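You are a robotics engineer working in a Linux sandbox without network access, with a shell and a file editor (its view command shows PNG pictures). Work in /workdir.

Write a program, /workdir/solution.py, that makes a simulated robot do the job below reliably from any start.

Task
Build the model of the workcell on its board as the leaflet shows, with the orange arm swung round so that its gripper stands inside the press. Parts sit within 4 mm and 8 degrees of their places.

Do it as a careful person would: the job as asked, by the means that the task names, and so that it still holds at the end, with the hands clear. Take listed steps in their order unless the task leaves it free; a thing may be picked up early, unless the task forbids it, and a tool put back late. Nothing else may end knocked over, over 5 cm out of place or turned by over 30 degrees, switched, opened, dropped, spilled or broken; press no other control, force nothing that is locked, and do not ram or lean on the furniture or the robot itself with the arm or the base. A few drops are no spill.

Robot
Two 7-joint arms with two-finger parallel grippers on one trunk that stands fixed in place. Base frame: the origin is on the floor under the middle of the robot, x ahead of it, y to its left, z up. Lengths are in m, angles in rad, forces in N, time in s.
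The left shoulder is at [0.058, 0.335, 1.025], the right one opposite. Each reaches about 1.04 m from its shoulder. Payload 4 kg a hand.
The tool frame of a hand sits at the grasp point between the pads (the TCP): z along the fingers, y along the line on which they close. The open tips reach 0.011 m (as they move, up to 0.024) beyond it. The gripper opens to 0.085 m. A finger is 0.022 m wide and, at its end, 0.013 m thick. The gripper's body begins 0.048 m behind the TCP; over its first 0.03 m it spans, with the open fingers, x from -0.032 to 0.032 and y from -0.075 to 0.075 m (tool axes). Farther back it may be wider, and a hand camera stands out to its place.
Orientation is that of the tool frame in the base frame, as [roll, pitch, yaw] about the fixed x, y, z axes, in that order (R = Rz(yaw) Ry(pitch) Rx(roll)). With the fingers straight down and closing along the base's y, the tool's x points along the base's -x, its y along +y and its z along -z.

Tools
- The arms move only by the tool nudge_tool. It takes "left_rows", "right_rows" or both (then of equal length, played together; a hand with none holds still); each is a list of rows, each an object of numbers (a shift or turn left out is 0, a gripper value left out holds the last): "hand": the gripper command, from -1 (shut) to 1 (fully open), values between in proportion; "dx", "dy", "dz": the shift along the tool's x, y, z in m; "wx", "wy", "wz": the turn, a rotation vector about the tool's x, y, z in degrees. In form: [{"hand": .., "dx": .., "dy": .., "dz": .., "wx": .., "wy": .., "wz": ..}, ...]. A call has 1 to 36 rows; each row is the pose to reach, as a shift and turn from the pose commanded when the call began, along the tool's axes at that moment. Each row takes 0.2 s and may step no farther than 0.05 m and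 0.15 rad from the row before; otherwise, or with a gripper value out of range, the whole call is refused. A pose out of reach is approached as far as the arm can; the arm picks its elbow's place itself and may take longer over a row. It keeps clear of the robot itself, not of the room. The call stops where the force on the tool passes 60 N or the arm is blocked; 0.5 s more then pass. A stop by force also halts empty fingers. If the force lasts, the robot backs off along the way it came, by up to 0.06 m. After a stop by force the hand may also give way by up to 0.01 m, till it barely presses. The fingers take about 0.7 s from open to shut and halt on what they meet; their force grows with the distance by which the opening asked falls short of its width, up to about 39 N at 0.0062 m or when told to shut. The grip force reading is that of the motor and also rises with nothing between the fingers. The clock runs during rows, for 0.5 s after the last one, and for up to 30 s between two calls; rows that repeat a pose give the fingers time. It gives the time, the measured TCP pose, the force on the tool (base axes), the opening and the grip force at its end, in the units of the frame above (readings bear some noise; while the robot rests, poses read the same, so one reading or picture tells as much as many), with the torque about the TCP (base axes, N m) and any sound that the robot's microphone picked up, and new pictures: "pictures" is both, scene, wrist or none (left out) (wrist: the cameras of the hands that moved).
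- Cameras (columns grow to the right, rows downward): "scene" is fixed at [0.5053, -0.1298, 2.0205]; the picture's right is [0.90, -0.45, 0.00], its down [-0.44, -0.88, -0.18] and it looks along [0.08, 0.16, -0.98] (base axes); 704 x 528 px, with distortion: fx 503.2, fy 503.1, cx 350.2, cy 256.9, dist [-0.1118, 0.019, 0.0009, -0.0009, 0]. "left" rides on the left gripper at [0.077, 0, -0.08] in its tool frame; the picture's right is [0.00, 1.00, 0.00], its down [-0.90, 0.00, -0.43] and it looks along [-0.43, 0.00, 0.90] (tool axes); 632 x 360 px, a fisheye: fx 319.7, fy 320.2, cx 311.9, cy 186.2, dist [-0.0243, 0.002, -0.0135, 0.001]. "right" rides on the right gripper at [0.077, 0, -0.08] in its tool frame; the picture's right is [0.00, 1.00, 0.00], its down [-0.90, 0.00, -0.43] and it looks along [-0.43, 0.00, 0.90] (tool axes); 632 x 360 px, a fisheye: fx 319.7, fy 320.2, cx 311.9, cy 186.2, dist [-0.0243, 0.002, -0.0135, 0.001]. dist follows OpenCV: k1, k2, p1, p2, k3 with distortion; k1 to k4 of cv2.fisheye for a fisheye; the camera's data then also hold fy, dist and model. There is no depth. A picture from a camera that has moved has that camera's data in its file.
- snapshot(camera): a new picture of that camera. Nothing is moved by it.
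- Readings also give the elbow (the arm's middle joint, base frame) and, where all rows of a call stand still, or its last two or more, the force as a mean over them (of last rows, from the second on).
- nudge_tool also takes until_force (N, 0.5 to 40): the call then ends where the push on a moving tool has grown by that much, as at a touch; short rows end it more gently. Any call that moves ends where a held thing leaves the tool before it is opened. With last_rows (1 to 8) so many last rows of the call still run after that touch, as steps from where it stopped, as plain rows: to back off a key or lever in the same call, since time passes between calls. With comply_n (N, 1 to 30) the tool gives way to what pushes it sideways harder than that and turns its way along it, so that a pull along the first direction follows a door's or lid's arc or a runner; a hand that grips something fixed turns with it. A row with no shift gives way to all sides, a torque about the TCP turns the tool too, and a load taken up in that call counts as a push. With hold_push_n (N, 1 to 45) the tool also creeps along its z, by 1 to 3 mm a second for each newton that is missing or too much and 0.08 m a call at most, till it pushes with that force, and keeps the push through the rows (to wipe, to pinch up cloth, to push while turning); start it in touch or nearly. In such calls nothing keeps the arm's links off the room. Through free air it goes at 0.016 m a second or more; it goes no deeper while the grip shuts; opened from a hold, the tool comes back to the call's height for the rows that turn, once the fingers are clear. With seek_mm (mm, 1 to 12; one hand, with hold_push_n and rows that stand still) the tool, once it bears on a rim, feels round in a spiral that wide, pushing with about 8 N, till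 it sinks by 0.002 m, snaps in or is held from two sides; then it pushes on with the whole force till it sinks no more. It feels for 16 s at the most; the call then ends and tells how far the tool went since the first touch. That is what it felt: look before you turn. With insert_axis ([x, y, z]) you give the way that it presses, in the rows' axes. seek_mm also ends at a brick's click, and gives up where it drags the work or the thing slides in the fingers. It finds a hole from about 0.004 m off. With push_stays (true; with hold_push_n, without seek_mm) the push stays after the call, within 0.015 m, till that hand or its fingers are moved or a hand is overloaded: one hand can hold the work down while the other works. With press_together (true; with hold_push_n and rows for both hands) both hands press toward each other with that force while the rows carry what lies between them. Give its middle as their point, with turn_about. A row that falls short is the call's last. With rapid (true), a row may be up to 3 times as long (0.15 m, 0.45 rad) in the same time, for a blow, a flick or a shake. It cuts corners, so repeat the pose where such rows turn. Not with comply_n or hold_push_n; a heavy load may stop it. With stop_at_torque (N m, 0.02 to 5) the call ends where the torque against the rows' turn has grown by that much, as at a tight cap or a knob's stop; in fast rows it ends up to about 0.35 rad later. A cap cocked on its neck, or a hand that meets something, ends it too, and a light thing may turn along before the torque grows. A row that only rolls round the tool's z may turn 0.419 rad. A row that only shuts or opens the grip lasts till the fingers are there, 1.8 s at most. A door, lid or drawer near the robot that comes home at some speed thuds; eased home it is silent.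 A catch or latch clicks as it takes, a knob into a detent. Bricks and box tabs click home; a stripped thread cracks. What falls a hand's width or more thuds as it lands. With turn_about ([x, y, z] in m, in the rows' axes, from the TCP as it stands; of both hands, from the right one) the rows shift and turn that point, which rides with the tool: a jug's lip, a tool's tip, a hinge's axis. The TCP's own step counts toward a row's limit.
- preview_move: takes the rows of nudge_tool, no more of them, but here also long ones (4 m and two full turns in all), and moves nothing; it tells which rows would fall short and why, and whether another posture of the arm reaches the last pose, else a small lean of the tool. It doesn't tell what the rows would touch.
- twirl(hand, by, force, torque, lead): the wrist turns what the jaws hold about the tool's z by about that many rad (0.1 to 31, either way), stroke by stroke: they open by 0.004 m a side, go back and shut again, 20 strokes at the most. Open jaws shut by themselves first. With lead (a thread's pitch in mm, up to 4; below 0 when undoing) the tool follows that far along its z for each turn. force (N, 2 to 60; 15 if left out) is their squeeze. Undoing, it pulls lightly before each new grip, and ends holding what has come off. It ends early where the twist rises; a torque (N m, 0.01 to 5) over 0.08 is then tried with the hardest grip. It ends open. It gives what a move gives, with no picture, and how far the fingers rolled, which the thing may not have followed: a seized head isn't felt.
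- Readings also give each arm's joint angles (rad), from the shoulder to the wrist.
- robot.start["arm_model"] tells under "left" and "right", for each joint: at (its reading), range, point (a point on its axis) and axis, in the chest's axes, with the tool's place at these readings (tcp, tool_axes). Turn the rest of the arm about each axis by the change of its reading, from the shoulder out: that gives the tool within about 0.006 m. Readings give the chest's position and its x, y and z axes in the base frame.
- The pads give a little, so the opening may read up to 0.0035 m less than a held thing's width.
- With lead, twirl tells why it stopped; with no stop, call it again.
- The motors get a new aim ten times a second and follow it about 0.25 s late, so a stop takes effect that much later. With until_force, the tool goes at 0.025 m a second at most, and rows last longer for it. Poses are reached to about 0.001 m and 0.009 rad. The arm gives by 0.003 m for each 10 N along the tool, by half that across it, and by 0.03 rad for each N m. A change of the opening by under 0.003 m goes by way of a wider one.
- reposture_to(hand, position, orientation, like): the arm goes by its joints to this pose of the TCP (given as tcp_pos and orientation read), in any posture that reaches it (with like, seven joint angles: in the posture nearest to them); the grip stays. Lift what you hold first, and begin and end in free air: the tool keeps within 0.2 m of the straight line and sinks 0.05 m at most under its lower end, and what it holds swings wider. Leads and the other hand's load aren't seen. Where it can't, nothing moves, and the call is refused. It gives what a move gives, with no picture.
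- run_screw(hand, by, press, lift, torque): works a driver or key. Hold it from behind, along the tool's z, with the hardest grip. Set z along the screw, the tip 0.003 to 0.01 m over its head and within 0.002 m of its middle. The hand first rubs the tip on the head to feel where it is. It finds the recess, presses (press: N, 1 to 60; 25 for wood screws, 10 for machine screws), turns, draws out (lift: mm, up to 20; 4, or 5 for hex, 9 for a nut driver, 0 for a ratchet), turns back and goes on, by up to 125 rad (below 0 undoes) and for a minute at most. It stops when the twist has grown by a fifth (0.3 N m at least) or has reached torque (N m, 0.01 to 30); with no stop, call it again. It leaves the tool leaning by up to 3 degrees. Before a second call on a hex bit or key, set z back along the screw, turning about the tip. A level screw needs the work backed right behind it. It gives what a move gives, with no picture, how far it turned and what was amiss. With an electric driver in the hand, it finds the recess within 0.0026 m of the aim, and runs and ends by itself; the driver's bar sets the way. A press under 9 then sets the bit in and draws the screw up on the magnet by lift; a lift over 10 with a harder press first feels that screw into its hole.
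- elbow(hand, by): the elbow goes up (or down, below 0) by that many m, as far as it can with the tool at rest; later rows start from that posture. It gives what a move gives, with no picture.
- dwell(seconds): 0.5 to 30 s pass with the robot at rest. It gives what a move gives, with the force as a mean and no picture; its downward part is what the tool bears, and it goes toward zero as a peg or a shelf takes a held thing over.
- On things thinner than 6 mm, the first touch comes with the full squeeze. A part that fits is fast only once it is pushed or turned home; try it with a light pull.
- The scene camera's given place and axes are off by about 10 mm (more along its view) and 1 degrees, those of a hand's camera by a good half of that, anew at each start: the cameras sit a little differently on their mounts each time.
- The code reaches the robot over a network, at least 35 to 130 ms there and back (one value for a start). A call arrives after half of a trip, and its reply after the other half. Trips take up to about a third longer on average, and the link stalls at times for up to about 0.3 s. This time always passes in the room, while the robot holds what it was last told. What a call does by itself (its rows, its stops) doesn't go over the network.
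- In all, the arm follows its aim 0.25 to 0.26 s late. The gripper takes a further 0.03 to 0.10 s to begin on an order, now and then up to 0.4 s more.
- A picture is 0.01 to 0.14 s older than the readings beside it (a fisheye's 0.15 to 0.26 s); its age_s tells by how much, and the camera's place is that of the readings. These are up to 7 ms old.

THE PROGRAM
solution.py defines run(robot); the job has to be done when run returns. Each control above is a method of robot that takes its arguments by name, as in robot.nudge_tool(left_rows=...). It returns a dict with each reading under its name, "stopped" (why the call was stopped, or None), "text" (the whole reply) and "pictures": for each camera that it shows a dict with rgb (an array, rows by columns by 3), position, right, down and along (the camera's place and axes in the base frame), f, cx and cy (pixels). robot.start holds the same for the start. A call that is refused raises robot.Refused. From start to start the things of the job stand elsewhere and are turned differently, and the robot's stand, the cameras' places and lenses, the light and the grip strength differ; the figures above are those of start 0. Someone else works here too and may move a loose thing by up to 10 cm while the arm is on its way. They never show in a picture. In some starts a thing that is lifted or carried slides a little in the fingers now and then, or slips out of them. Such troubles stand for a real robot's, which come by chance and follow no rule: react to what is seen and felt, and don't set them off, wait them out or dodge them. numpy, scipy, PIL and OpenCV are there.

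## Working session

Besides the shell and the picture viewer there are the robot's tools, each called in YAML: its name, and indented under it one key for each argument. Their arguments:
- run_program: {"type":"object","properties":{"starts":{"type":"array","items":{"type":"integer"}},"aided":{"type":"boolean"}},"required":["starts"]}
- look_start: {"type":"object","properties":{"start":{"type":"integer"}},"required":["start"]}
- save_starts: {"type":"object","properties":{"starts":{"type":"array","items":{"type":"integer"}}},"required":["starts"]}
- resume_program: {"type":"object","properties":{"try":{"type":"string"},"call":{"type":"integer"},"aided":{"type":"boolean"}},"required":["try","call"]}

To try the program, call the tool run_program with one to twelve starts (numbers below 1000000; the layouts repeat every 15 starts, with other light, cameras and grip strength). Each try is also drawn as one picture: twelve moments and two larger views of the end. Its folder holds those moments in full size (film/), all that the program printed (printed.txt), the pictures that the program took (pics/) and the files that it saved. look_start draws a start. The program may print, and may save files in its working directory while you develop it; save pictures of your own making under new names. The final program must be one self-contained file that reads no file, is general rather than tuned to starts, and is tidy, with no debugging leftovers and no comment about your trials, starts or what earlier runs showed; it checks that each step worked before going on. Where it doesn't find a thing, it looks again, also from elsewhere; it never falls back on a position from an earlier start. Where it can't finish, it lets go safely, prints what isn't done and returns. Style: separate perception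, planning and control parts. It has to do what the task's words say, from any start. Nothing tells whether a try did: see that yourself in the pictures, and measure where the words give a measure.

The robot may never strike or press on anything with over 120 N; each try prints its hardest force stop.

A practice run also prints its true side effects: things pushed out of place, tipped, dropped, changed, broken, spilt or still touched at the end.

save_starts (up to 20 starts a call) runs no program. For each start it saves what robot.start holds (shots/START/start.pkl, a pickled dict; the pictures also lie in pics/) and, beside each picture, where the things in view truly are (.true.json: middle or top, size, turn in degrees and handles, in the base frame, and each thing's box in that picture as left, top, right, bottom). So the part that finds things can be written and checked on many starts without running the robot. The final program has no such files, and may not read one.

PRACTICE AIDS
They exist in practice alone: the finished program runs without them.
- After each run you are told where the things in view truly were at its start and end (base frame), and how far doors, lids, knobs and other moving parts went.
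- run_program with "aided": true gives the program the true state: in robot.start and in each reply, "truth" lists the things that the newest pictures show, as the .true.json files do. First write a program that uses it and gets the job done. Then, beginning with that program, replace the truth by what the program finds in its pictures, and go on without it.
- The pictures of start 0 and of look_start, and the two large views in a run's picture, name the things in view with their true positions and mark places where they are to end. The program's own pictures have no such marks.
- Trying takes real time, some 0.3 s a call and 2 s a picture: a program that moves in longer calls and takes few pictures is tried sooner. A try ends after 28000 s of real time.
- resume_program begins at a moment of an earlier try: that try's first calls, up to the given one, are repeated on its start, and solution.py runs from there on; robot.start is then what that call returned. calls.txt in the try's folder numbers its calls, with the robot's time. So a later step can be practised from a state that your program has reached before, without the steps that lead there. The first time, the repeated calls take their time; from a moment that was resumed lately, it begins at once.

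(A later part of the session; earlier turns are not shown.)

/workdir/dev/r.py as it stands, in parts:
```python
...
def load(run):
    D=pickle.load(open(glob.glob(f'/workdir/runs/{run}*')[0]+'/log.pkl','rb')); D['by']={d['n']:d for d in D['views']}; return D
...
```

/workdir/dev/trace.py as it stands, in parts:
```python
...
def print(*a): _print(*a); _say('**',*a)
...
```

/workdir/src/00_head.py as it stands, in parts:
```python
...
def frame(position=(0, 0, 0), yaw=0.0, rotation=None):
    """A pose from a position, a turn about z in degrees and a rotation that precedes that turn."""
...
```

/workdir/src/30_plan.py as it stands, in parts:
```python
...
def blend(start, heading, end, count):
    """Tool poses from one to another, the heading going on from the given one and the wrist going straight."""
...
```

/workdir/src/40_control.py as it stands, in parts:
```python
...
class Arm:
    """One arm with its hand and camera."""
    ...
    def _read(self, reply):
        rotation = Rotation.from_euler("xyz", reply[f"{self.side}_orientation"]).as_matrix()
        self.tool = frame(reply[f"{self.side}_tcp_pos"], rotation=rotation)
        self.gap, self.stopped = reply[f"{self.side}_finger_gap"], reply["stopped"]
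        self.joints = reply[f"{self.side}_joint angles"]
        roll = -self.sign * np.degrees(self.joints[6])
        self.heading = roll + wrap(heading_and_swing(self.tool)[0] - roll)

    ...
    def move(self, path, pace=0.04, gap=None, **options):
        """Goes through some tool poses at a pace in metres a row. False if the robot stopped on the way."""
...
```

```bash
cd /workdir && cat src/30_plan.py; cat dev/trace.py dev/r.py dev/build.sh dev/ed.py
```

```text
# ======================================================================================
# Planning
# ======================================================================================

SIDES = ("left", "right")
SHOULDERS = {"left": np.array([0.059, 0.335, 1.025]), "right": np.array([0.059, -0.335, 1.025])}
UPPER_ARM, LOWER_ARM, HAND, REACH = 0.422, 0.3147, 0.3095, 0.731
WIDEST = 0.085


@dataclass
class Pinch:
    """Where pads can bear on a part (mm): their line of closing, the width, and how far the tips pass the spots."""
    axis: int
    width: float
    spots: list
    bite: float
    cost: float = 0.0


PINCHES = {
    "conveyor": [Pinch(0, 41.6, [(0, 0, 44)], 14), Pinch(0, 41.6, [(0, -25, 44), (0, 25, 44)], 14, 1.5)],
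    "vat": [Pinch(0, 49.8, [(0, 0, 72)], 14), Pinch(1, 59.6, [(0, 0, 72)], 14, 0.3),
            Pinch(0, 49.8, [(0, 0, 55)], 14, 1), Pinch(1, 59.6, [(0, 0, 55)], 14, 1.3)],
    "press": [Pinch(0, 43.2, [(0, 0, 63.5)], 5.5), Pinch(0, 48, [(0, -31, 100), (0, 31, 100)], 14, 1.5),
              Pinch(0, 49.6, [(0, -18, 42), (0, 18, 42), (0, 0, 42)], 12, 1), Pinch(1, 71.7, [(0, 0, 42)], 12, 2)],
    "fence": [Pinch(1, 4, [(x, 0, z) for x in {-aside, aside}], 12, (aside / 40) ** 2 + (88 - z) / 50)
              for aside in (0, 15, 30) for z in (88, 78)],
    "pedestal": [Pinch(axis, 43.8, [(0, 0, 16.5)], 5.5) for axis in (0, 1)],
    "arm": [Pinch(1, 17.5, [(-11, 0, 50)], 5.5)] + [Pinch(axis, 37.8, [(0, 0, 15)], 6, 2) for axis in (0, 1)],
    "forearm": [Pinch(1, 19.3, [(0, 0, 9)], 6), Pinch(1, 14.3, [(-28, 0, 8)], 5, 1.5)],
    "gripper": [Pinch(1, 17.5, [(0, 0, 8)], 5), Pinch(1, 35.3, [(-55, 0, 6)], 3, 2.5)],
    "crown": [Pinch(0, 53.8, [(0, 0, 11)], 7), Pinch(0, 53.8, [(0, -20, 11), (0, 20, 11)], 7, 2)],
    "cabinet": [Pinch(0, 23.6, [(0, 0, 26)], 11), Pinch(1, 51.5, [(0, 0, 26)], 11, 0.5)]}


@dataclass
class Grip:
    """A way to hold a part: the tool's pose in the part's frame."""
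    pose: np.ndarray
    spot: np.ndarray
    width: float
    cost: float


@dataclass
class Transfer:
    """One carry. The hand comes at a twist to the part, which the closing pads then take out."""
    name: str
    side: str
    grip: Grip
    twist: float
    opening: float
    goal: np.ndarray
    final: bool
    cost: float

    def aligned(self, pose):
        """The part's pose once the pads have closed on it."""
        return turned(pose, self.twist, apply(pose, self.grip.spot))


@functools.cache
def grips(kind):
    """All grips at which the shut hand touches the part with its pads alone."""
    points, found = SHAPES[kind].face_points, []
    for pinch in PINCHES[kind]:
        width, closing = pinch.width * MM, np.eye(3)[pinch.axis]
        boxes = hand_boxes(width) + np.array([[0.8], [-0.8]]) * MM
        for spot, angle in itertools.product(np.array(pinch.spots) * MM, np.radians(np.arange(0, 360, 5))):
            fingers = spin(closing * angle) @ -UP
            for line, short in itertools.product((closing, -closing), (0, 2, 4) if pinch.bite < 10 else (0,)):
                pose = frame(spot + fingers * ((pinch.bite - short) * MM - fingertip(width)),
                             rotation=np.c_[np.cross(line, fingers), line, fingers])
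                local = apply(inverse(pose), points)[:, None]
                if not ((local > boxes[:, 0]) & (local < boxes[:, 1])).all(2).any():
                    found.append(Grip(pose, spot, width, pinch.cost + short / pinch.bite))
    return found


@functools.cache
def hand_points(gap):
    """Points all over the hand, in its tool frame."""
    points = []
    for number, (low, high) in enumerate(hand_boxes(gap)):
        counts = np.ceil((high - low) / ((5 if number < 2 else 9) * MM)).astype(int) + 1
        cells = np.indices(counts).reshape(3, -1).T
        points.append(low + (high - low) * cells[((cells == 0) | (cells == counts - 1)).any(1)] / (counts - 1))
    return np.vstack(points)


def excess(value, easy, limit):
    """A cost that is 0 up to an easy value, 1 at the limit and infinite beyond it."""
    share = np.maximum((value - easy) / (limit - easy), 0)
    return np.where(share > 1, np.inf, share ** 2)


def strain(side, tools):
    """A cost for how near an arm with its elbow up comes to its limits at each of some tool poses."""
    def angle(a, b):
        return np.degrees(np.arccos(np.clip((a * b).sum(-1), -1, 1)))

    camera, closing, fingers, places = np.moveaxis(tools[..., :3, :], -1, 0)
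    reach = places - HAND * fingers - SHOULDERS[side]
    length, along = np.linalg.norm(reach, axis=-1), unit(reach)
    across = unit(np.cross(UP, along))
    bend = np.arccos(np.minimum((length ** 2 + LOWER_ARM ** 2 - UPPER_ARM ** 2) / (2 * length * LOWER_ARM), 1))
    lower_arm = along * np.cos(bend)[..., None] + np.cross(across, along) * np.sin(bend)[..., None]
    hinge, flex, lean = unit(np.cross(lower_arm, fingers)), angle(lower_arm, fingers), angle(fingers, -UP)
    return (excess(length, 0.70, REACH) + excess(angle(across, hinge), 70, 110) + excess(flex, 35, 12)
            + excess(flex, 100, 113) + excess(angle(-hinge, closing), 110, 155)
            + excess(angle(closing, -np.eye(3)[1]), 100, 140) + 2.5 * excess(lean, 0, 78)
            + excess(angle(camera, UP), 90, 135) + excess(np.abs(closing[..., 2]), 0.1, 0.6))


def within_reach(side, tool):
    """The tool pose, drawn level toward the shoulder if it is too far out."""
    reach = tool[:3, 3] - HAND * tool[:3, 2] - SHOULDERS[side]
    room = np.sqrt(max(REACH ** 2 - reach[2] ** 2, 0.1))
    return shifted(tool, np.r_[unit(reach[:2]) * min(room - np.linalg.norm(reach[:2]), 0), 0])


def way_back(tools):
    """The direction in which the hand leaves a part."""
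    return unit(0.4 * UP - tools[..., :3, 2])


def backed_off(tool, shape, pose):
    """The tool pose, drawn back till the fingertips are clear of a part."""
    tips, way = apply(tool, [0, 0, fingertip(0)]), way_back(tool)
    return shifted(tool, way * max(((apply(pose, shape.corners) - tips) @ way).max() + 15 * MM, 45 * MM))


def cheapest(bounds, cost_of):
    """The least of some results (cost, ...) that are slow to work out, given a lower bound for each cost."""
    best = (np.inf,)
    for index in np.argsort(bounds):
        if bounds[index] >= best[0]:
            break
        best = min(best, cost_of(index), key=lambda result: result[0])
    return best


class HeightMap:
    """The top of some things over a grid."""

    CELL = 2 * MM

    def __init__(self, things, floor=0.0):
        points = np.vstack([np.zeros((1, 3)) + [*BENCH[:, :2].mean(0), floor]]
                           + [apply(pose, np.vstack([shape.face_points, shape.edge_points])) for shape, pose in things])
        self.origin = points[:, :2].min(0) - 20 * self.CELL
        cells = np.round((points[:, :2] - self.origin) / self.CELL).astype(int)
        self.heights, self.grown = np.full(cells.max(0) + 20, floor, np.float32), {}
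        np.maximum.at(self.heights, tuple(cells.T), points[:, 2])

    def lack(self, points, margin, headroom=None):
        """How far the points would have to rise to keep a margin (mm) from the things."""
        if margin not in self.grown:
            size = 2 * round(margin * MM / self.CELL) + 1
            self.grown[margin] = cv2.dilate(self.heights, cv2.getStructuringElement(cv2.MORPH_ELLIPSE, (size, size)))
        i, j = np.clip(((points[:, :2] - self.origin) / self.CELL + 0.5).astype(int), 0, np.array(self.heights.shape) - 1).T
        return (self.grown[margin][i, j] - points[:, 2]).max() + (margin if headroom is None else headroom) * MM


def blend(start, heading, end, count):
    """Tool poses from one to another, the heading going on from the given one and the wrist going straight."""
    first, first_swing = heading_and_swing(start)
    last, last_swing = heading_and_swing(end)
    first = heading + wrap(first - heading)
    poses = []
    for share in np.linspace(0, 1, count + 1):
        rotation = attitude(first + (last - first) * share, first_swing + (last_swing - first_swing) * share)
        place, fingers = (start[:3, 2:] + (end[:3, 2:] - start[:3, 2:]) * share).T[::-1]
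        poses.append(frame(place + HAND * (rotation[:, 2] - fingers) * [1, 1, 0], rotation=rotation))
    return poses


def obstacles(scene):
    """The top of all that is on the bench. While a part is missing, it might be anywhere."""
    unknown = max([2 * shape_of(name).radius for name in JOINTS if name not in scene.poses and name != scene.held],
                  default=0)
    return HeightMap(scene.things() + [(SHAPES["board"], scene.poses["board"])], scene.table + min(unknown, 0.13))


def route(scene, side, start, heading, end, points):
    """Legs of tool poses that go up, across and down, as low as is clear for points that ride with the tool."""
    turn = abs(heading_and_swing(end)[0] - heading) + np.degrees(np.linalg.norm(start[:3, 2] - end[:3, 2]))
    count = int(max(np.linalg.norm(end[:3, 3] - start[:3, 3]) / 0.015, turn / 4)) + 1
    across = [within_reach(side, pose) for pose in blend(start, heading, end, count)]
    if scene:
        things = obstacles(scene)
        for _ in range(3):
            height = max(pose[2, 3] + things.lack(apply(pose, points), 20) for pose in across)
            across = [within_reach(side, shifted(pose, UP * max(height - pose[2, 3], 0))) for pose in across]

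    def upright(tool, top):
        return [within_reach(side, shifted(tool, UP * rise)) for rise in np.linspace(0, top[2, 3] - tool[2, 3], 8)[1:-1]]

    legs = [[start, *upright(start, across[0]), across[0]], across, [across[-1], *upright(end, across[-1])[::-1], end]]
    return [leg for leg in legs if leg is across or np.linalg.norm(leg[0] - leg[-1]) > MM]


def lookout(scene, side, mount, target, distance, heading=0, lean=25):
    """A free tool pose from which the hand's camera looks at a point, as nearly as the arm reaches."""
    rotation = leaning(heading, lean)
    tool = within_reach(side, frame(target - rotation @ (mount[:3, 3] + mount[:3, 2] * distance), rotation=rotation))
    rise = obstacles(scene).lack(apply(tool, hand_points(WIDEST)), 20) if scene else 0
    return within_reach(side, shifted(tool, UP * max(rise, 0)))


class Planner:
    """Chooses how to carry one part: straight to its place, or first to a spot where it can be gripped anew."""

    REGRIP, FLIP = 4.0, 8.0

    def __init__(self, scene, name, barred=()):
        self.scene, self.name, self.kind, self.shape = scene, name, kind_of(name), shape_of(name)
        base = JOINTS[name].base
        self.base = [(shape_of(base), scene.poses[base])] * (base != "board")
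        self.floor = HeightMap([(SHAPES["board"], scene.poses["board"])], scene.table)
        self.clutter = HeightMap(scene.things(name, base))
        self.grips = grips(self.kind)
        self.grip_poses = np.array([grip.pose for grip in self.grips])
        self.grip_costs = np.array([[grip.cost + sum(3 * (side == old.side and np.abs(grip.pose - old.grip.pose).max() < 0.1)
                                                     for old in barred) for grip in self.grips] for side in SIDES])
        pose = scene.poses[name]
        twist = 0 if scene.on_board(pose[:3, 3]) or tilt_of(pose) > 3 else 60 if self.kind == "fence" else 20
        self.twists = np.arange(-twist, twist + 1, 10)

    def _crowding(self, points):
        if self.floor.lack(points, 4, 2) > 0:
            return np.inf
        return next((cost for margin, cost in ((20, 0), (14, 0.2), (10, 0.6), (7, 1.5), (4, 4))
                     if self.clutter.lack(points, margin) <= 0), np.inf)

    def _access(self, side, tool, grip, opening, pose, outline):
        """The cost of the hand's way in to a part, or out from it."""
        back = backed_off(tool, self.shape, pose)
        if np.linalg.norm(within_reach(side, back) - back) > 3 * MM:
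            return np.inf
        points = apply(tool, hand_points(round(opening, 3)))
        points = np.vstack([points + (back - tool)[:3, 3] * share for share in (0, 0.4, 1)])
        if outline.lack(points, 4, 2) > 0:
            return np.inf
        return self._crowding(np.vstack([points, apply(tool, hand_points(round(grip.width, 3)))]))

    def _strains(self, tools):
        """Costs by side for tool poses, infinite where the hand would be in the table."""
        corners = np.array([corner for low, high in hand_boxes(0.04) for corner in itertools.product(*zip(low, high))])
        lowest = (tools[..., 2, :3] @ corners.T).min(-1) + tools[..., 2, 3]
        return np.array([np.where(lowest > self.scene.table - 3 * MM, strain(side, tools), np.inf) for side in SIDES])

    def _best(self, start, goals):
        """The best Transfer from a pose to one of some (pose, cost, is final) goals, or None."""
        outlines = functools.cache(
            lambda goal: HeightMap([(self.shape, start if goal is None else goals[goal][0]), *self.base]))
        spots = apply(start, [grip.spot for grip in self.grips])
        picks = np.array([frame(yaw=twist) @ start for twist in self.twists]) @ self.grip_poses[:, None]
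        picks[..., :3, 3] += spots[:, None] - np.stack([apply(frame(yaw=twist), spots) for twist in self.twists], 1)
        places = np.array([goal[0] for goal in goals]) @ self.grip_poses[:, None]
        pick_costs = self._strains(picks) + np.abs(self.twists) / (25 if self.kind == "fence" else 8)
        place_costs = self._strains(places) + [goal[1] for goal in goals]

        def pick(arm, number, twist):
            grip, tool = self.grips[number], picks[number, twist]
            swept = [apply(turned(start, self.twists[twist] * share, spots[number]), self.shape.edge_points)
                     for share in (0.5, 1)]
            cost = pick_costs[arm, number, twist] + (self._crowding(np.vstack(swept) + 4 * MM * UP) if self.twists[twist] else 0)
            openings = np.minimum(grip.width + (np.array([22, 13]) + abs(self.twists[twist])) * MM, WIDEST)
            return (*cheapest([cost, cost + 0.5], lambda k: (
                cost + 0.5 * k + self._access(SIDES[arm], tool, grip, openings[k], start, outlines(None)), openings[k])),
                self.twists[twist])

        def place(arm, number, goal):
            grip = self.grips[number]
            return place_costs[arm, number, goal] + self._access(
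                SIDES[arm], places[number, goal], grip, release_gap(grip), goals[goal][0], outlines(goal)), goal

        def carry(index):
            arm, number = divmod(index, len(self.grips))
            cost, *taking = cheapest(pick_costs[arm, number], functools.partial(pick, arm, number))
            if cost == np.inf:
                return (cost,)
            more, *goal = cheapest(place_costs[arm, number], functools.partial(place, arm, number))
            return cost + more + self.grip_costs[arm, number], arm, number, *taking, *goal

        cost, *choice = cheapest((self.grip_costs + pick_costs.min(2) + place_costs.min(2)).ravel(), carry)
        if cost == np.inf:
            return None
        arm, number, opening, twist, goal = choice
        return Transfer(self.name, SIDES[arm], self.grips[number], twist, opening, goals[goal][0], goals[goal][2], cost)

    def _stages(self, rests):
        """Poses in which the part can be put down: on the open middle of the board, or where parts have stood."""
        board, stages, things = self.scene.poses["board"], [], HeightMap(self.scene.things(self.name))
        spots = [*apply(board, [(x * MM, 30 * MM, 0) for x in (-30, 20, 70)]), *self.scene.spots]
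        for rest, spot, yaw in itertools.product(rests, spots, yaw_of(board) + np.arange(0, 360, 30)):
            pose = frame(yaw=yaw) @ rest
            pose = shifted(pose, spot - apply(pose, self.shape.middle) * [1, 1, 0])
            points = apply(pose, self.shape.edge_points)
            feet = apply(inverse(board), points[points[:, 2] < spot[2] + MM] - 2 * MM * UP)
            flat = (SHAPES["board"].depth(feet) < 0).all() or spot[2] < board[2, 3] - 5 * MM
            if flat and things.lack(points, 14) < 0 and self.floor.lack(points, 10, 0) < MM:
                stages.append(pose)
        return stages

    def transfer(self):
        """The first carry of the cheapest way to the part's place, or None."""
        start, goal = self.scene.poses[self.name], self.scene.goal(self.name)
        finals = [goal @ frame(yaw=turn) for turn in range(0, 360, PERIODS[self.kind])]

        def turning(pose):
            return np.linalg.norm(step_between(start, pose)[3:]) / 1.5

        goals = [(pose, turning(pose) + self.FLIP * (number > 0 and tilt_of(start) < 45), True)
                 for number, pose in enumerate(finals)]
        best = self._best(start, goals)
        rests = self.shape.rests()
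        for group, good in ((rests[:1], 3 * self.REGRIP), (rests[1:], np.inf)):
            if best and best.cost < good:
                break
            onward = [(stage, self._best(stage, goals)) for stage in self._stages(group)]
            goals = goals + [(stage, self.REGRIP + way.cost + turning(stage), False) for stage, way in onward if way]
            best = self._best(start, goals)
        return best


def release_gap(grip):
    return min(grip.width + 13 * MM, WIDEST)


import pickle as _pk, time as _tm, traceback as _tb
np.set_printoptions(suppress=True,precision=2,linewidth=220)
_T={'t':0,'n':0,'pic':0,'views':[],'j':[]}; _log=open('trace.txt','w'); _print=print
def _say(*a): _print(f"[{_T['n']:3d} {_T['t']:5.1f}]",*a,file=_log,flush=True)
def print(*a): _print(*a); _say('**',*a)
def _wrap(cls,name,after):
    old=getattr(cls,name)
    def new(self,*a,**k):
        r=old(self,*a,**k); after(self,r,*a,**k); return r
    setattr(cls,name,new)
class _Rob:
    def __init__(s,r): s.r=r; s.start=r.start; s.Refused=r.Refused
    def __getattr__(s,n):
        def f(**k):
            r=getattr(s.r,n)(**k); _T['n']+=1; _T['t']=r.get('t',_T['t']); _T['truth']=r.get('truth') or _T.get('truth')
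            side='left' if 'left_rows' in k else 'right'
            extra=[l for l in r['text'].split('\n') if l and not l.startswith(('left_','right_','chest','t:','truth')) and not l.startswith('done') and 'joints allow' not in l]
            if n=='nudge_tool' and (r['stopped'] or 'hold_push_n' in k or 'until_force' in k or any(w in ' '.join(extra) for w in ('reach','short','sound','click','thud'))):
                _say('  call',{a:b for a,b in k.items() if 'rows' not in a and 'axis' not in a},np.array(r[side+'_tcp_pos'])*1e3,'F',r[side+'_force'],'M',r[side+'_torque'],'gap',r[side+'_finger_gap'],' | '.join(extra)[:330])
            if n=='reposture_to': print('reposture',k['hand'])
            if n=='nudge_tool': _T['j'].append((_T['n'],side,*r[side+'_joint angles'],*r[side+'_tcp_pos'],*r[side+'_orientation']))
            return r
        return f
import weakref as _wr
def _keep(v):
    box=[v.pose]; _boxes[v]=box; return box
_boxes=_wr.WeakKeyDictionary()
def _setattr(s,k,v):
    object.__setattr__(s,k,v)
    if k=='pose' and s in _boxes: _boxes[s][0]=v
View.__setattr__=_setattr
def _d(a,b): s=step_between(a,b); return np.r_[s[:3]*1e3,np.degrees(s[3:])]
def _look(s,v): _T['views'].append(dict(n=_T['n'],side=s.side,rgb=v.rgb,f=v.focal,c=v.centre,bend=v.bend,tool=v.tool,gap=v.gap,view=_keep(v),truth=_T.get('truth'),poses=dict(_B.scene.poses) if _B.scene else None,load=(_B.load.name,_B.load.place) if _B.load else None))
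_wrap(Arm,'look',_look)
_fp=fit_pose
def fit_pose(views,shape,pose,*a,**k):
    f=_fp(views,shape,pose,*a,**k); import sys; who=sys._getframe(1).f_code.co_name; who2=sys._getframe(2).f_code.co_name
    if (who=='steady' and f.support<0.8) or (who=='follow_from_aside' and len(a[-1])==3) or who=='unsettled' or (who=='refit' and who2!='gone'): _say('  fit',who,who2,[n for n in SHAPES if SHAPES[n] is shape][0],f'{f.support:.2f}/{f.count}',_d(pose,f.pose))
    return f
_wrap(Load,'__init__',lambda s,r,name,view,exp,o:_say('load',name,f'{s.support:.2f} gap {view.gap*1e3:.1f}',_d(exp,s.seen_from(view.pose)),'in tool',(inverse(view.tool)@s.seen_from(view.pose))[:3,3]*1e3))
_N={'model press':'press','model press crown':'crown','model cabinet':'cabinet','model vat':'vat','model conveyor':'conveyor','model fence':'fence','model pedestal':'pedestal','orange model arm':'arm','orange model forearm':'forearm','model gripper':'gripper'}
def _err(name,P):
    m=apply(P,shape_of(name).middle); c=[t for t in _T.get('truth') or () if _N.get(t['name'])==kind_of(name)]
    if not c: return ''
    t=min(c,key=lambda t:np.linalg.norm(m-t['centre'])); return f"ERR {(m-t['centre'])*1e3} tilt {tilt_of(P):.1f}/{t['tilt']}"
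_wrap(Builder,'_measure',lambda s,r,arm,t,w:_say(' measure',_d(r[1],r[0]),_err(t.name,r[0])))
_fo=Load.follow
def _follow(s,v):
    a=s.seen_from(v.pose); r=_fo(s,v); d=_d(a,s.seen_from(v.pose))
    if not r or np.abs(d).max()>1e-6: print(s.name,'SLID' if r else 'no marks',d)
    return r
Load.follow=_follow
_ck=Scene.check
def _check(s,n,views):
    r=_ck(s,n,views); _say('check',n,r,len(views),*((_d(s.nearest_goal(n,s.poses[n]),s.poses[n]),_err(n,s.poses[n])) if n in s.poses else ())); return r
Scene.check=_check
_wrap(Builder,'_line_up',lambda s,r,*a:_say(' seated tool',r[:3,3]*1e3))
_wrap(Builder,'survey',lambda s,r:_say('survey',{n:(p[:3,3]*1e3).round(1).tolist()+[round(float(yaw_of(p)),1)] for n,p in s.scene.poses.items()}))
_wrap(Scene,'find',lambda s,r,n,rel,fallen=False:fallen and _say('find',n,r,*((s.poses[n][:3,3]*1e3,s.poses[n][:3,2],yaw_of(s.poses[n]),_err(n,s.poses[n])) if r else ())))
def _plan(s,t):
    if t is None: return _say('plan none')
    P=s.scene.poses[s.name]; a=t.aligned(P)@t.grip.pose; b=t.goal@t.grip.pose; d=lambda T:np.linalg.norm(T[:3,3]-HAND*T[:3,2]-SHOULDERS[t.side])*1e3
    _say('PLAN',s.name,t.side,f"c{t.cost:.1f} w{t.grip.width*1e3:.0f} s{t.grip.spot*1e3} tw{t.twist} lean{np.degrees(np.arccos(min(1,-a[2,2])))*np.sign(a[2,0]):.0f} h{heading_and_swing(a)[0]:.0f}>{heading_and_swing(b)[0]:.0f} r{d(a):.0f}>{d(b):.0f} final {t.final}")
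_wrap(Planner,'transfer',_plan)
_bi=Builder.__init__
def _init(s,r):
    global _B; _B=s; _bi(s,r)
Builder.__init__=_init
_run=run
def run(robot):
    try: _run(_Rob(robot))
    except Exception: print(_tb.format_exc()[-900:])
    finally:
        for d in _T['views']: d['pose']=d.pop('view')[0]
        _pk.dump(dict(views=_T['views'],joints=_T['j'],mounts={k:a.mount for k,a in _B.arms.items()}),open('log.pkl','wb')); _print('cpu',round(_tm.process_time()),'MB',__import__('resource').getrusage(0).ru_maxrss//1024)
from lib import *
def load(run):
    D=pickle.load(open(glob.glob(f'/workdir/runs/{run}*')[0]+'/log.pkl','rb')); D['by']={d['n']:d for d in D['views']}; return D
def view(d): return View(dict(rgb=d['rgb'],f=d['f'][0],fy=d['f'][1],cx=d['c'][0],cy=d['c'][1],dist=d['bend']),d['tool'],d['gap'],d['pose'])
def show(d,z=1,names=None,lone=True,tag=None):
    v=view(d); items=[(shape_of(n),p) for n,p in (d['poses'] or {}).items() if n not in('board','leaflet') and (names is None or n in names)]
    if d['load']: items.append((shape_of(d['load'][0]),v.pose@d['load'][1]))
    return overlay(v,items,z=z,crop=False,lone=lone,tag=tag or str(d['n']))
def truth(d,word): return [(t['name'],t['centre'],t['size'],t['yaw'],t['tilt']) for t in d['truth'] or () if word in t['name']]
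if __name__=='__main__':
    D=load(sys.argv[1]); pack([show(D['by'][int(n)],z=float(sys.argv[2])) for n in sys.argv[3:]],W=1910)
#!/bin/sh
cd /workdir && cat src/*.py "$@" > solution.py && python -c "import ast;ast.parse(open('solution.py').read())" && wc -l solution.py
def sub(p,a,b,n=1):
    p='/workdir/'+p; s=open(p).read(); assert s.count(a)>=1,(p,a); open(p,'w').write(s.replace(a,b,n))
def between(p,a,b,new):
    p='/workdir/'+p; s=open(p).read(); i=s.index(a); j=s.index(b,i) if b else len(s); open(p,'w').write(s[:i]+new+s[j:])
```

```bash
cd /workdir && ls runs/ runs/013_start9 runs/013_start9/film && cat runs/013_start9/trace.txt | cut -c1-260 | head -120
```

```text
runs/:
002_start1
003_start2
004_start2
005_start2
006_start2
007_start2
008_start2
009_start0
009_start1
009_start3
010_start4
010_start5
010_start6
010_start7
010_start8
010_start9
011_start0
011_start3
011_start5
012_start11
012_start12
012_start14
012_start19
012_start2
012_start9
013_start19
013_start2
013_start26
013_start31
013_start9

runs/013_start9:
calls.txt
film
film.png
log.pkl
pics
printed.txt
solution.py
trace.txt

runs/013_start9/film:
00_0s.png
01_18s.png
02_29s.png
03_50s.png
04_99s.png
05_119s.png
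06_144s.png
07_171s.png
08_202s.png
09_243s.png
10_272s.png
11_312s.png
[ 42  66.5] survey {'board': [684.8, 109.8, 755.4, -90.0], 'leaflet': [1034.3, 139.7, 741.4, -89.2], 'conveyor': [644.5, -332.6, 742.0, -115.8], 'press': [769.0, 399.2, 741.6, -74.7], 'vat': [714.3, 528.5, 741.2, -92.7], 'right fence': [970.8, -145.5, 741.7, -
[ 42  66.5] PLAN conveyor right c0.3 w42 s[ 0.  0. 44.] tw0 lean-0 h-26>0 r591>694 final True
[ 45 100.5]   fit refit _take conveyor 0.93/620 [-0.21 -0.53 -1.31 -0.05 -0.05  0.02]
[ 46 103.5]   call {'until_force': 7} [ 642.8 -331.6  793.7] F [1.5, -0.1, -0.1] M [0.02, 0.04, -0.01] gap 0.0639 
[ 49 106.1] load conveyor 0.73 gap 42.1 [-0.64  0.51  1.41 -0.03  0.07 -0.  ] in tool [ 0.23  0.19 52.69]
[ 54 114.0]  measure [-1.07 -1.13 22.18  0.31 -0.06  0.06] ERR [-1.29 -0.47  1.23] tilt 0.3/0
[ 57 117.0]  measure [-0.27 -0.18 10.95  0.34 -0.05  0.07] ERR [-0.48 -0.54  2.  ] tilt 0.3/0
[ 57 117.0]  seated tool [684.97 -48.02 800.35]
[ 58 118.9]   call {'until_force': 5} [685.7 -48.4 804.4] F [-0.8, 0.3, -0.8] M [-0.01, 0.02, 0.0] gap 0.0421 stopped in row 6 (right hand): the force on the tool changed by as much as was asked; the commanded pose now lies on the row's line, as far along as t
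[ 59 136.1]   call {'hold_push_n': 8, 'seek_mm': 4} [678.3 -52.9 798.5] F [3.1, -2.7, 6.9] M [-0.03, 0.04, -0.16] gap 0.0421 the right tool went since the first touch: [-0.0066, -0.0049, -0.0046]
[ 63 139.8] check conveyor True 1 [-1.15 -0.05  0.19 -0.01  0.06 -0.19] ERR [4.68 4.75 1.23] tilt 0.1/0
[ 63 139.8] PLAN press left c1.7 w48 s[  0. -31. 100.] tw0 lean-0 h15>0 r695>575 final True
[ 68 152.9]   fit refit _take press 0.63/222 [-0.95 -1.32 -0.28  0.02 -0.04 -0.19]
[ 69 156.1]   call {'until_force': 7} [739.7 392.  850.1] F [0.3, -0.6, 0.3] M [0.0, 0.03, -0.02] gap 0.0706 
[ 72 159.7] load press 0.45 gap 47.9 [ 1.39 -0.1  -0.44 -0.05  0.02  0.15] in tool [ 30.69  -0.07 108.3 ]
[ 77 165.9]  measure [ 2.72  5.2  23.14  0.32 -0.14  0.79] ERR [1.32 3.65 2.04] tilt 0.3/0
[ 80 169.2]   fit steady _measure board 0.72/390 [-2.86 -1.52  1.09 -0.29  0.01 -0.57]
[ 80 169.2]  measure [-0.31 -2.55  9.29  0.39  0.15 -0.13] ERR [1.6  0.83 0.18] tilt 0.4/0
[ 83 171.7]  measure [ 0.3   2.68 12.93  0.36  0.06 -0.04] ERR [2.12 3.09 2.83] tilt 0.4/0
[ 86 174.0]  measure [-0.24  0.17 11.04  0.35  0.02 -0.08] ERR [1.53 3.59 1.93] tilt 0.4/0
[ 86 174.0]  seated tool [607.14 234.98 855.46]
[ 87 176.6]   call {'until_force': 5} [607.1 234.1 856.3] F [-0.1, 0.1, 0.2] M [-0.04, -0.03, -0.03] gap 0.0479 stopped in row 8 (left hand): the force on the tool changed by as much as was asked; the commanded pose now lies on the row's line, as far along as 
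[ 91 180.2]   fit steady _put board 0.46/384 [-0.63 -4.51  0.15 -0.12 -0.08 -0.12]
[ 91 180.2] check press True 1 [-0.15  0.02  0.22 -0.02 -0.06 -1.33] ERR [1.53 3.83 2.11] tilt 0.1/0
[ 91 180.2] PLAN vat left c0.0 w50 s[ 0.  0. 72.] tw0 lean0 h-3>0 r691>703 final True
[ 95 186.4]   fit refit _take vat 0.72/238 [-0.11 -1.07 -0.49  0.07 -0.05 -0.41]
[ 96 189.7]   call {'until_force': 7} [715.1 527.  818.7] F [0.5, -0.6, 0.2] M [-0.05, 0.05, -0.02] gap 0.0724 
[ 99 192.5] load vat 0.60 gap 49.8 [-0.08 -0.19 -0.32  0.05  0.03 -0.24] in tool [-0.9   0.4  78.65]
[104 198.9]  measure [ 2.49  5.19 19.92  0.13 -0.07  0.54] ERR [1.18 2.88 0.32] tilt 0.1/0
[107 201.8]  measure [-0.55 -0.51 11.2   0.18  0.02  0.03] ERR [1.22 3.15 0.6 ] tilt 0.2/0
[107 201.8]  seated tool [745.95 233.81 825.7 ]
[108 204.0]   call {'until_force': 5} [746.5 234.6 832.1] F [0.3, -0.3, -0.3] M [0.02, -0.01, -0.05] gap 0.0498 stopped in row 7 (left hand): the force on the tool changed by as much as was asked; the commanded pose now lies on the row's line, as far along as 
[109 207.2]   call {'hold_push_n': 8, 'seek_mm': 4} [745.1 233.8 825.9] F [-0.2, -1.2, -0.3] M [-0.02, 0.0, -0.01] gap 0.0498 the left tool went since the first touch: [-0.0006, -0.0007, -0.0065] | stopped in row 6 (left hand): it sank and bears again, or is h
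[113 210.9] check vat True 1 [ 0.09 -0.03 -0.12 -0.03  0.02  0.13] ERR [1.86 4.8  1.28] tilt 0.0/0
[113 210.9] PLAN right fence right c4.5 w4 s[15.  0. 88.] tw-20 lean50 h40>90 r716>730 final True
[119 223.8] ** right fence: not where it was: right fence
[123 228.6]   fit steady _search board 0.69/117 [-2.45 -1.51  0.5   0.   -0.02 -0.11]
[127 232.6] find right fence True [ 845.99 -106.96  749.27] [ 1.    0.02 -0.07] -89.62129324398853 ERR [5.64 2.04 0.65] tilt 94.2/93
[127 232.6] plan none
[127 232.6] ** right fence: no way to grip it was found
[133 246.4] find right fence True [ 845.95 -102.65  749.65] [ 1.    0.02 -0.08] -87.70441988162648 ERR [5.58 6.42 0.75] tilt 94.5/93
[133 246.4] plan none
[133 246.4] ** right fence: no way to grip it was found
[139 262.3] find right fence True [ 845.67 -102.45  749.81] [ 1.    0.02 -0.07] -88.3858719755909 ERR [5.33 6.56 1.16] tilt 94.2/93
[139 262.3] plan none
[139 262.3] ** right fence: no way to grip it was found
[146 276.8] find right fence True [ 845.63 -102.48  749.09] [ 1.    0.02 -0.07] -88.03815162805435 ERR [5.29 6.5  0.5 ] tilt 94.1/93
[146 276.8] plan none
[146 276.8] ** right fence: no way to grip it was found
[152 290.0] find right fence True [ 845.48 -102.56  748.48] [ 1.    0.02 -0.07] -88.28139744496359 ERR [5.16 6.33 0.12] tilt 93.9/93
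[152 290.0] plan none
[152 290.0] ** right fence: no way to grip it was found
[158 304.7] find right fence True [ 846.03 -102.32  750.22] [ 1.    0.02 -0.08] -88.31156249898898 ERR [5.65 6.72 1.22] tilt 94.6/93
[158 304.7] ** Stopped: the right fence could not be fitted
[159 311.6] ** Not fitted: right fence, left fence, pedestal, arm, forearm, gripper, crown, cabinet
```

View /workdir/v/a.png

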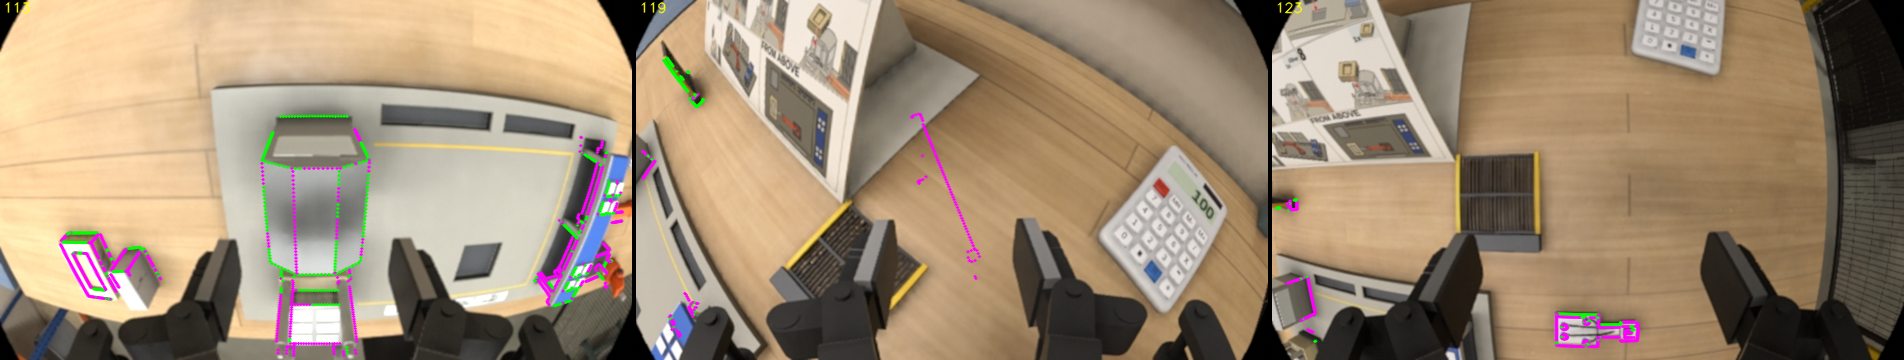

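```bash
cd /workdir && python - <<'E'
import cv2,numpy as np
ims=[cv2.imread(f'runs/013_start9/film/{n}.png') for n in ('08_202s','09_243s')]
print(ims[0].shape)
cv2.imwrite('v/a.png',np.hstack(ims))
E
sed -n 110,122p runs/013_start9/calls.txt | cut -c1-200; cat runs/013_start9/printed.txt | cut -c1-400
```

```text
(400, 640, 3)
110 208.2 s nudge_tool
111 209.8 s nudge_tool
112 210.9 s dwell
113 211.1 s snapshot
114 214.0 s nudge_tool
115 217.3 s nudge_tool
116 221.9 s nudge_tool
117 222.7 s nudge_tool
118 223.8 s dwell
119 223.9 s snapshot
120 225.5 s nudge_tool
121 227.5 s nudge_tool
122 228.6 s dwell
right fence: not where it was: right fence
right fence: no way to grip it was found
right fence: no way to grip it was found
right fence: no way to grip it was found
right fence: no way to grip it was found
right fence: no way to grip it was found
Stopped: the right fence could not be fitted
Not fitted: right fence, left fence, pedestal, arm, forearm, gripper, crown, cabinet
cpu 91 MB 485
```

View /workdir/v/a.png

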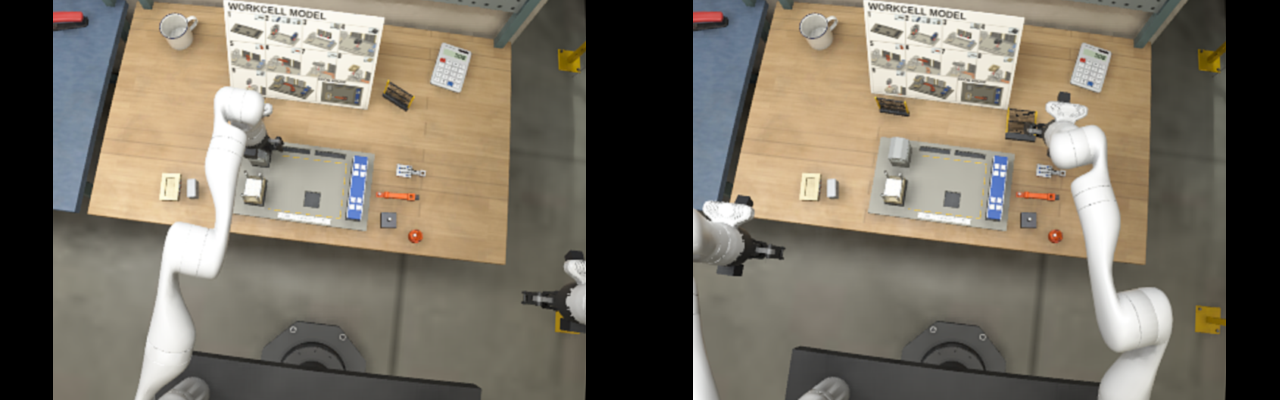

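```bash
cd /workdir && python - <<'E'
import pickle,numpy as np
np.set_printoptions(suppress=True,precision=3,linewidth=200)
D=pickle.load(open('runs/013_start9/log.pkl','rb'))
for j in D['joints']:
    if 112<j[0]<121: print(j[0],j[1],np.array(j[9:]))
E
cp solution.py /tmp/keep_solution.py
cat > solution.py <<'E'
import numpy as np
def run(robot):
    def show(r):
        print(r.get('t'),[(t['name'],t['centre'],t['yaw'],t['tilt']) for t in r.get('truth') or () if 'fence' in t['name']], r.get('right_tcp_pos'))
    show(robot.snapshot(camera='scene'))
    show(robot.snapshot(camera='right'))
    robot.dwell(seconds=1)
    show(robot.snapshot(camera='scene'))
E
```

```text
114 left [ 0.746  0.234  0.898  3.135  0.005 -0.008]
115 left [ 0.419  0.45   1.103 -3.138 -0.002  0.002]
116 right [ 0.932 -0.187  0.886  3.137 -0.871  0.702]
117 right [ 0.932 -0.185  0.88  -3.136 -0.876  0.694]
120 right [ 0.931 -0.186  0.907 -3.136 -0.876  0.694]
```

resume_program:
  try: "013_start9"
  call: 116
  aided: true

```text
start 9: the program ran to its end; ended at 227 s after 4 calls; force stops 0; side effects: none; picture: runs/014_start9/film.png
truly, at the start (base frame, m): model press middle [0.769, 0.399, 0.8], turned -75.0 degrees; model press crown middle [0.623, 0.487, 0.75], turned -86.0 degrees; model cabinet middle [0.624, 0.416, 0.76], turned -80.0 degrees; model vat middle [0.715, 0.528, 0.789], turned -93.0 degrees; model conveyor middle [0.644, -0.332, 0.767], turned -116.0 degrees; model fence middle [0.883, 0.276, 0.79], turned -93.0 degrees; model fence middle [0.969, -0.145, 0.79], turned -117.0 degrees; model pedestal middle [0.602, -0.154, 0.761], turned -85.0 degrees; orange model arm middle [0.565, -0.233, 0.777], turned -75.0 degrees; orange model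 forearm middle [0.677, -0.175, 0.748], turned -88.0 degrees; model gripper middle [0.754, -0.208, 0.746], turned -91.0 degrees; layout board middle [0.685, 0.11, 0.747], turned -90.0 degrees
truly, at the end (base frame, m): model press middle [0.639, 0.233, 0.806], turned -91.0 degrees; model press crown middle [0.623, 0.487, 0.75], turned -86.0 degrees; model cabinet middle [0.624, 0.416, 0.76], turned -80.0 degrees; model vat middle [0.746, 0.232, 0.795], turned -90.0 degrees; model conveyor middle [0.681, -0.054, 0.773], turned -90.0 degrees; model fence middle [0.883, 0.276, 0.79], turned -93.0 degrees; model fence middle [0.89, -0.108, 0.745], turned -89.0 degrees; model pedestal middle [0.602, -0.154, 0.761], turned -85.0 degrees; orange model arm middle [0.565, -0.233, 0.777], turned -75.0 degrees; orange model forearm middle [0.677, -0.175, 0.748], turned -88.0 degrees; model gripper middle [0.754, -0.208, 0.746], turned -91.0 degrees; calculator middle [1.105, -0.31, 0.75], turned -102.0 degrees; model leaflet middle [1.03, 0.147, 0.873], turned -91.0 degrees; layout board middle [0.683, 0.105, 0.747], turned -90.0 degrees
None [('model fence', [0.883, 0.276, 0.79], -93.0, 0), ('model fence', [0.89, -0.108, 0.745], -89.0, 93)] None
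None [('model fence', [0.883, 0.276, 0.79], -93.0, 0), ('model fence', [0.89, -0.108, 0.745], -89.0, 93)] None
None [('model fence', [0.883, 0.276, 0.79], -93.0, 0), ('model fence', [0.89, -0.108, 0.745], -89.0, 93)] None
```

```bash
cd /workdir && cat src/00_head.py src/10_shapes.py src/20_see.py src/25_search.py src/28_scene.py src/30_plan.py > solution.py && sed -n '1,/^class Builder/p' src/40_control.py | head -n -1 >> solution.py && cat >> solution.py <<'E'
def run(robot):
    def show():
        r=robot.snapshot(camera='scene')
        print(np.round(a.tool[:3,3],3),[(t['centre'],t['yaw'],t['tilt']) for t in r.get('truth') or () if 'fence' in t['name'] and t['centre'][1]<0.1])
    a=Arm.__new__(Arm); a.robot,a.side,a.sign=robot,'right',-1; a._read(robot.start)
    end=frame((0.932,-0.187,0.886),rotation=Rotation.from_euler('xyz',[3.137,-0.871,0.702]).as_matrix())
    poses=blend(a.tool,a.heading,end,12)
    for p in poses[1:]:
        a.move([p]); show()
    show()
E
```

```text
(no output)
```

resume_program:
  try: "013_start9"
  call: 115
  aided: true

```text
start 9: the program ran to its end; ended at 235 s after 25 calls; force stops 0; side effects: none; picture: runs/015_start9/film.png
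truly, at the start (base frame, m): model press middle [0.769, 0.399, 0.8], turned -75.0 degrees; model press crown middle [0.623, 0.487, 0.75], turned -86.0 degrees; model cabinet middle [0.624, 0.416, 0.76], turned -80.0 degrees; model vat middle [0.715, 0.528, 0.789], turned -93.0 degrees; model conveyor middle [0.644, -0.332, 0.767], turned -116.0 degrees; model fence middle [0.883, 0.276, 0.79], turned -93.0 degrees; model fence middle [0.969, -0.145, 0.79], turned -117.0 degrees; model pedestal middle [0.602, -0.154, 0.761], turned -85.0 degrees; orange model arm middle [0.565, -0.233, 0.777], turned -75.0 degrees; orange model forearm middle [0.677, -0.175, 0.748], turned -88.0 degrees; model gripper middle [0.754, -0.208, 0.746], turned -91.0 degrees; layout board middle [0.685, 0.11, 0.747], turned -90.0 degrees
truly, at the end (base frame, m): model press middle [0.639, 0.233, 0.806], turned -91.0 degrees; model press crown middle [0.623, 0.487, 0.75], turned -86.0 degrees; model cabinet middle [0.624, 0.416, 0.76], turned -80.0 degrees; model vat middle [0.746, 0.232, 0.795], turned -90.0 degrees; model conveyor middle [0.681, -0.054, 0.773], turned -90.0 degrees; model fence middle [0.883, 0.276, 0.79], turned -93.0 degrees; model fence middle [0.89, -0.108, 0.745], turned -89.0 degrees; model pedestal middle [0.602, -0.154, 0.761], turned -85.0 degrees; orange model arm middle [0.565, -0.233, 0.777], turned -75.0 degrees; orange model forearm middle [0.677, -0.175, 0.748], turned -88.0 degrees; model gripper middle [0.754, -0.208, 0.746], turned -91.0 degrees; calculator middle [1.105, -0.31, 0.75], turned -102.0 degrees; model leaflet middle [1.03, 0.147, 0.873], turned -91.0 degrees; layout board middle [0.683, 0.105, 0.747], turned -90.0 degrees
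[ 0.464 -0.443  1.081] [([0.969, -0.145, 0.79], -117.0, 0)]
[ 0.515 -0.428  1.062] [([0.969, -0.145, 0.79], -117.0, 0)]
[ 0.565 -0.415  1.046] [([0.969, -0.145, 0.79], -117.0, 0)]
[ 0.612 -0.394  1.028] [([0.969, -0.145, 0.79], -117.0, 0)]
[ 0.66  -0.376  1.009] [([0.969, -0.145, 0.79], -117.0, 0)]
[ 0.705 -0.352  0.992] [([0.969, -0.145, 0.79], -117.0, 0)]
[ 0.749 -0.328  0.976] [([0.969, -0.145, 0.79], -117.0, 0)]
[ 0.789 -0.301  0.957] [([0.969, -0.145, 0.79], -117.0, 0)]
[ 0.831 -0.276  0.939] [([0.969, -0.145, 0.79], -117.0, 0)]
[ 0.868 -0.245  0.92 ] [([0.969, -0.145, 0.79], -117.0, 0)]
[ 0.901 -0.216  0.905] [([0.969, -0.145, 0.79], -117.0, 0)]
[ 0.931 -0.189  0.883] [([0.908, -0.112, 0.746], -81.0, 91)]
[ 0.931 -0.189  0.883] [([0.89, -0.108, 0.745], -89.0, 93)]
```

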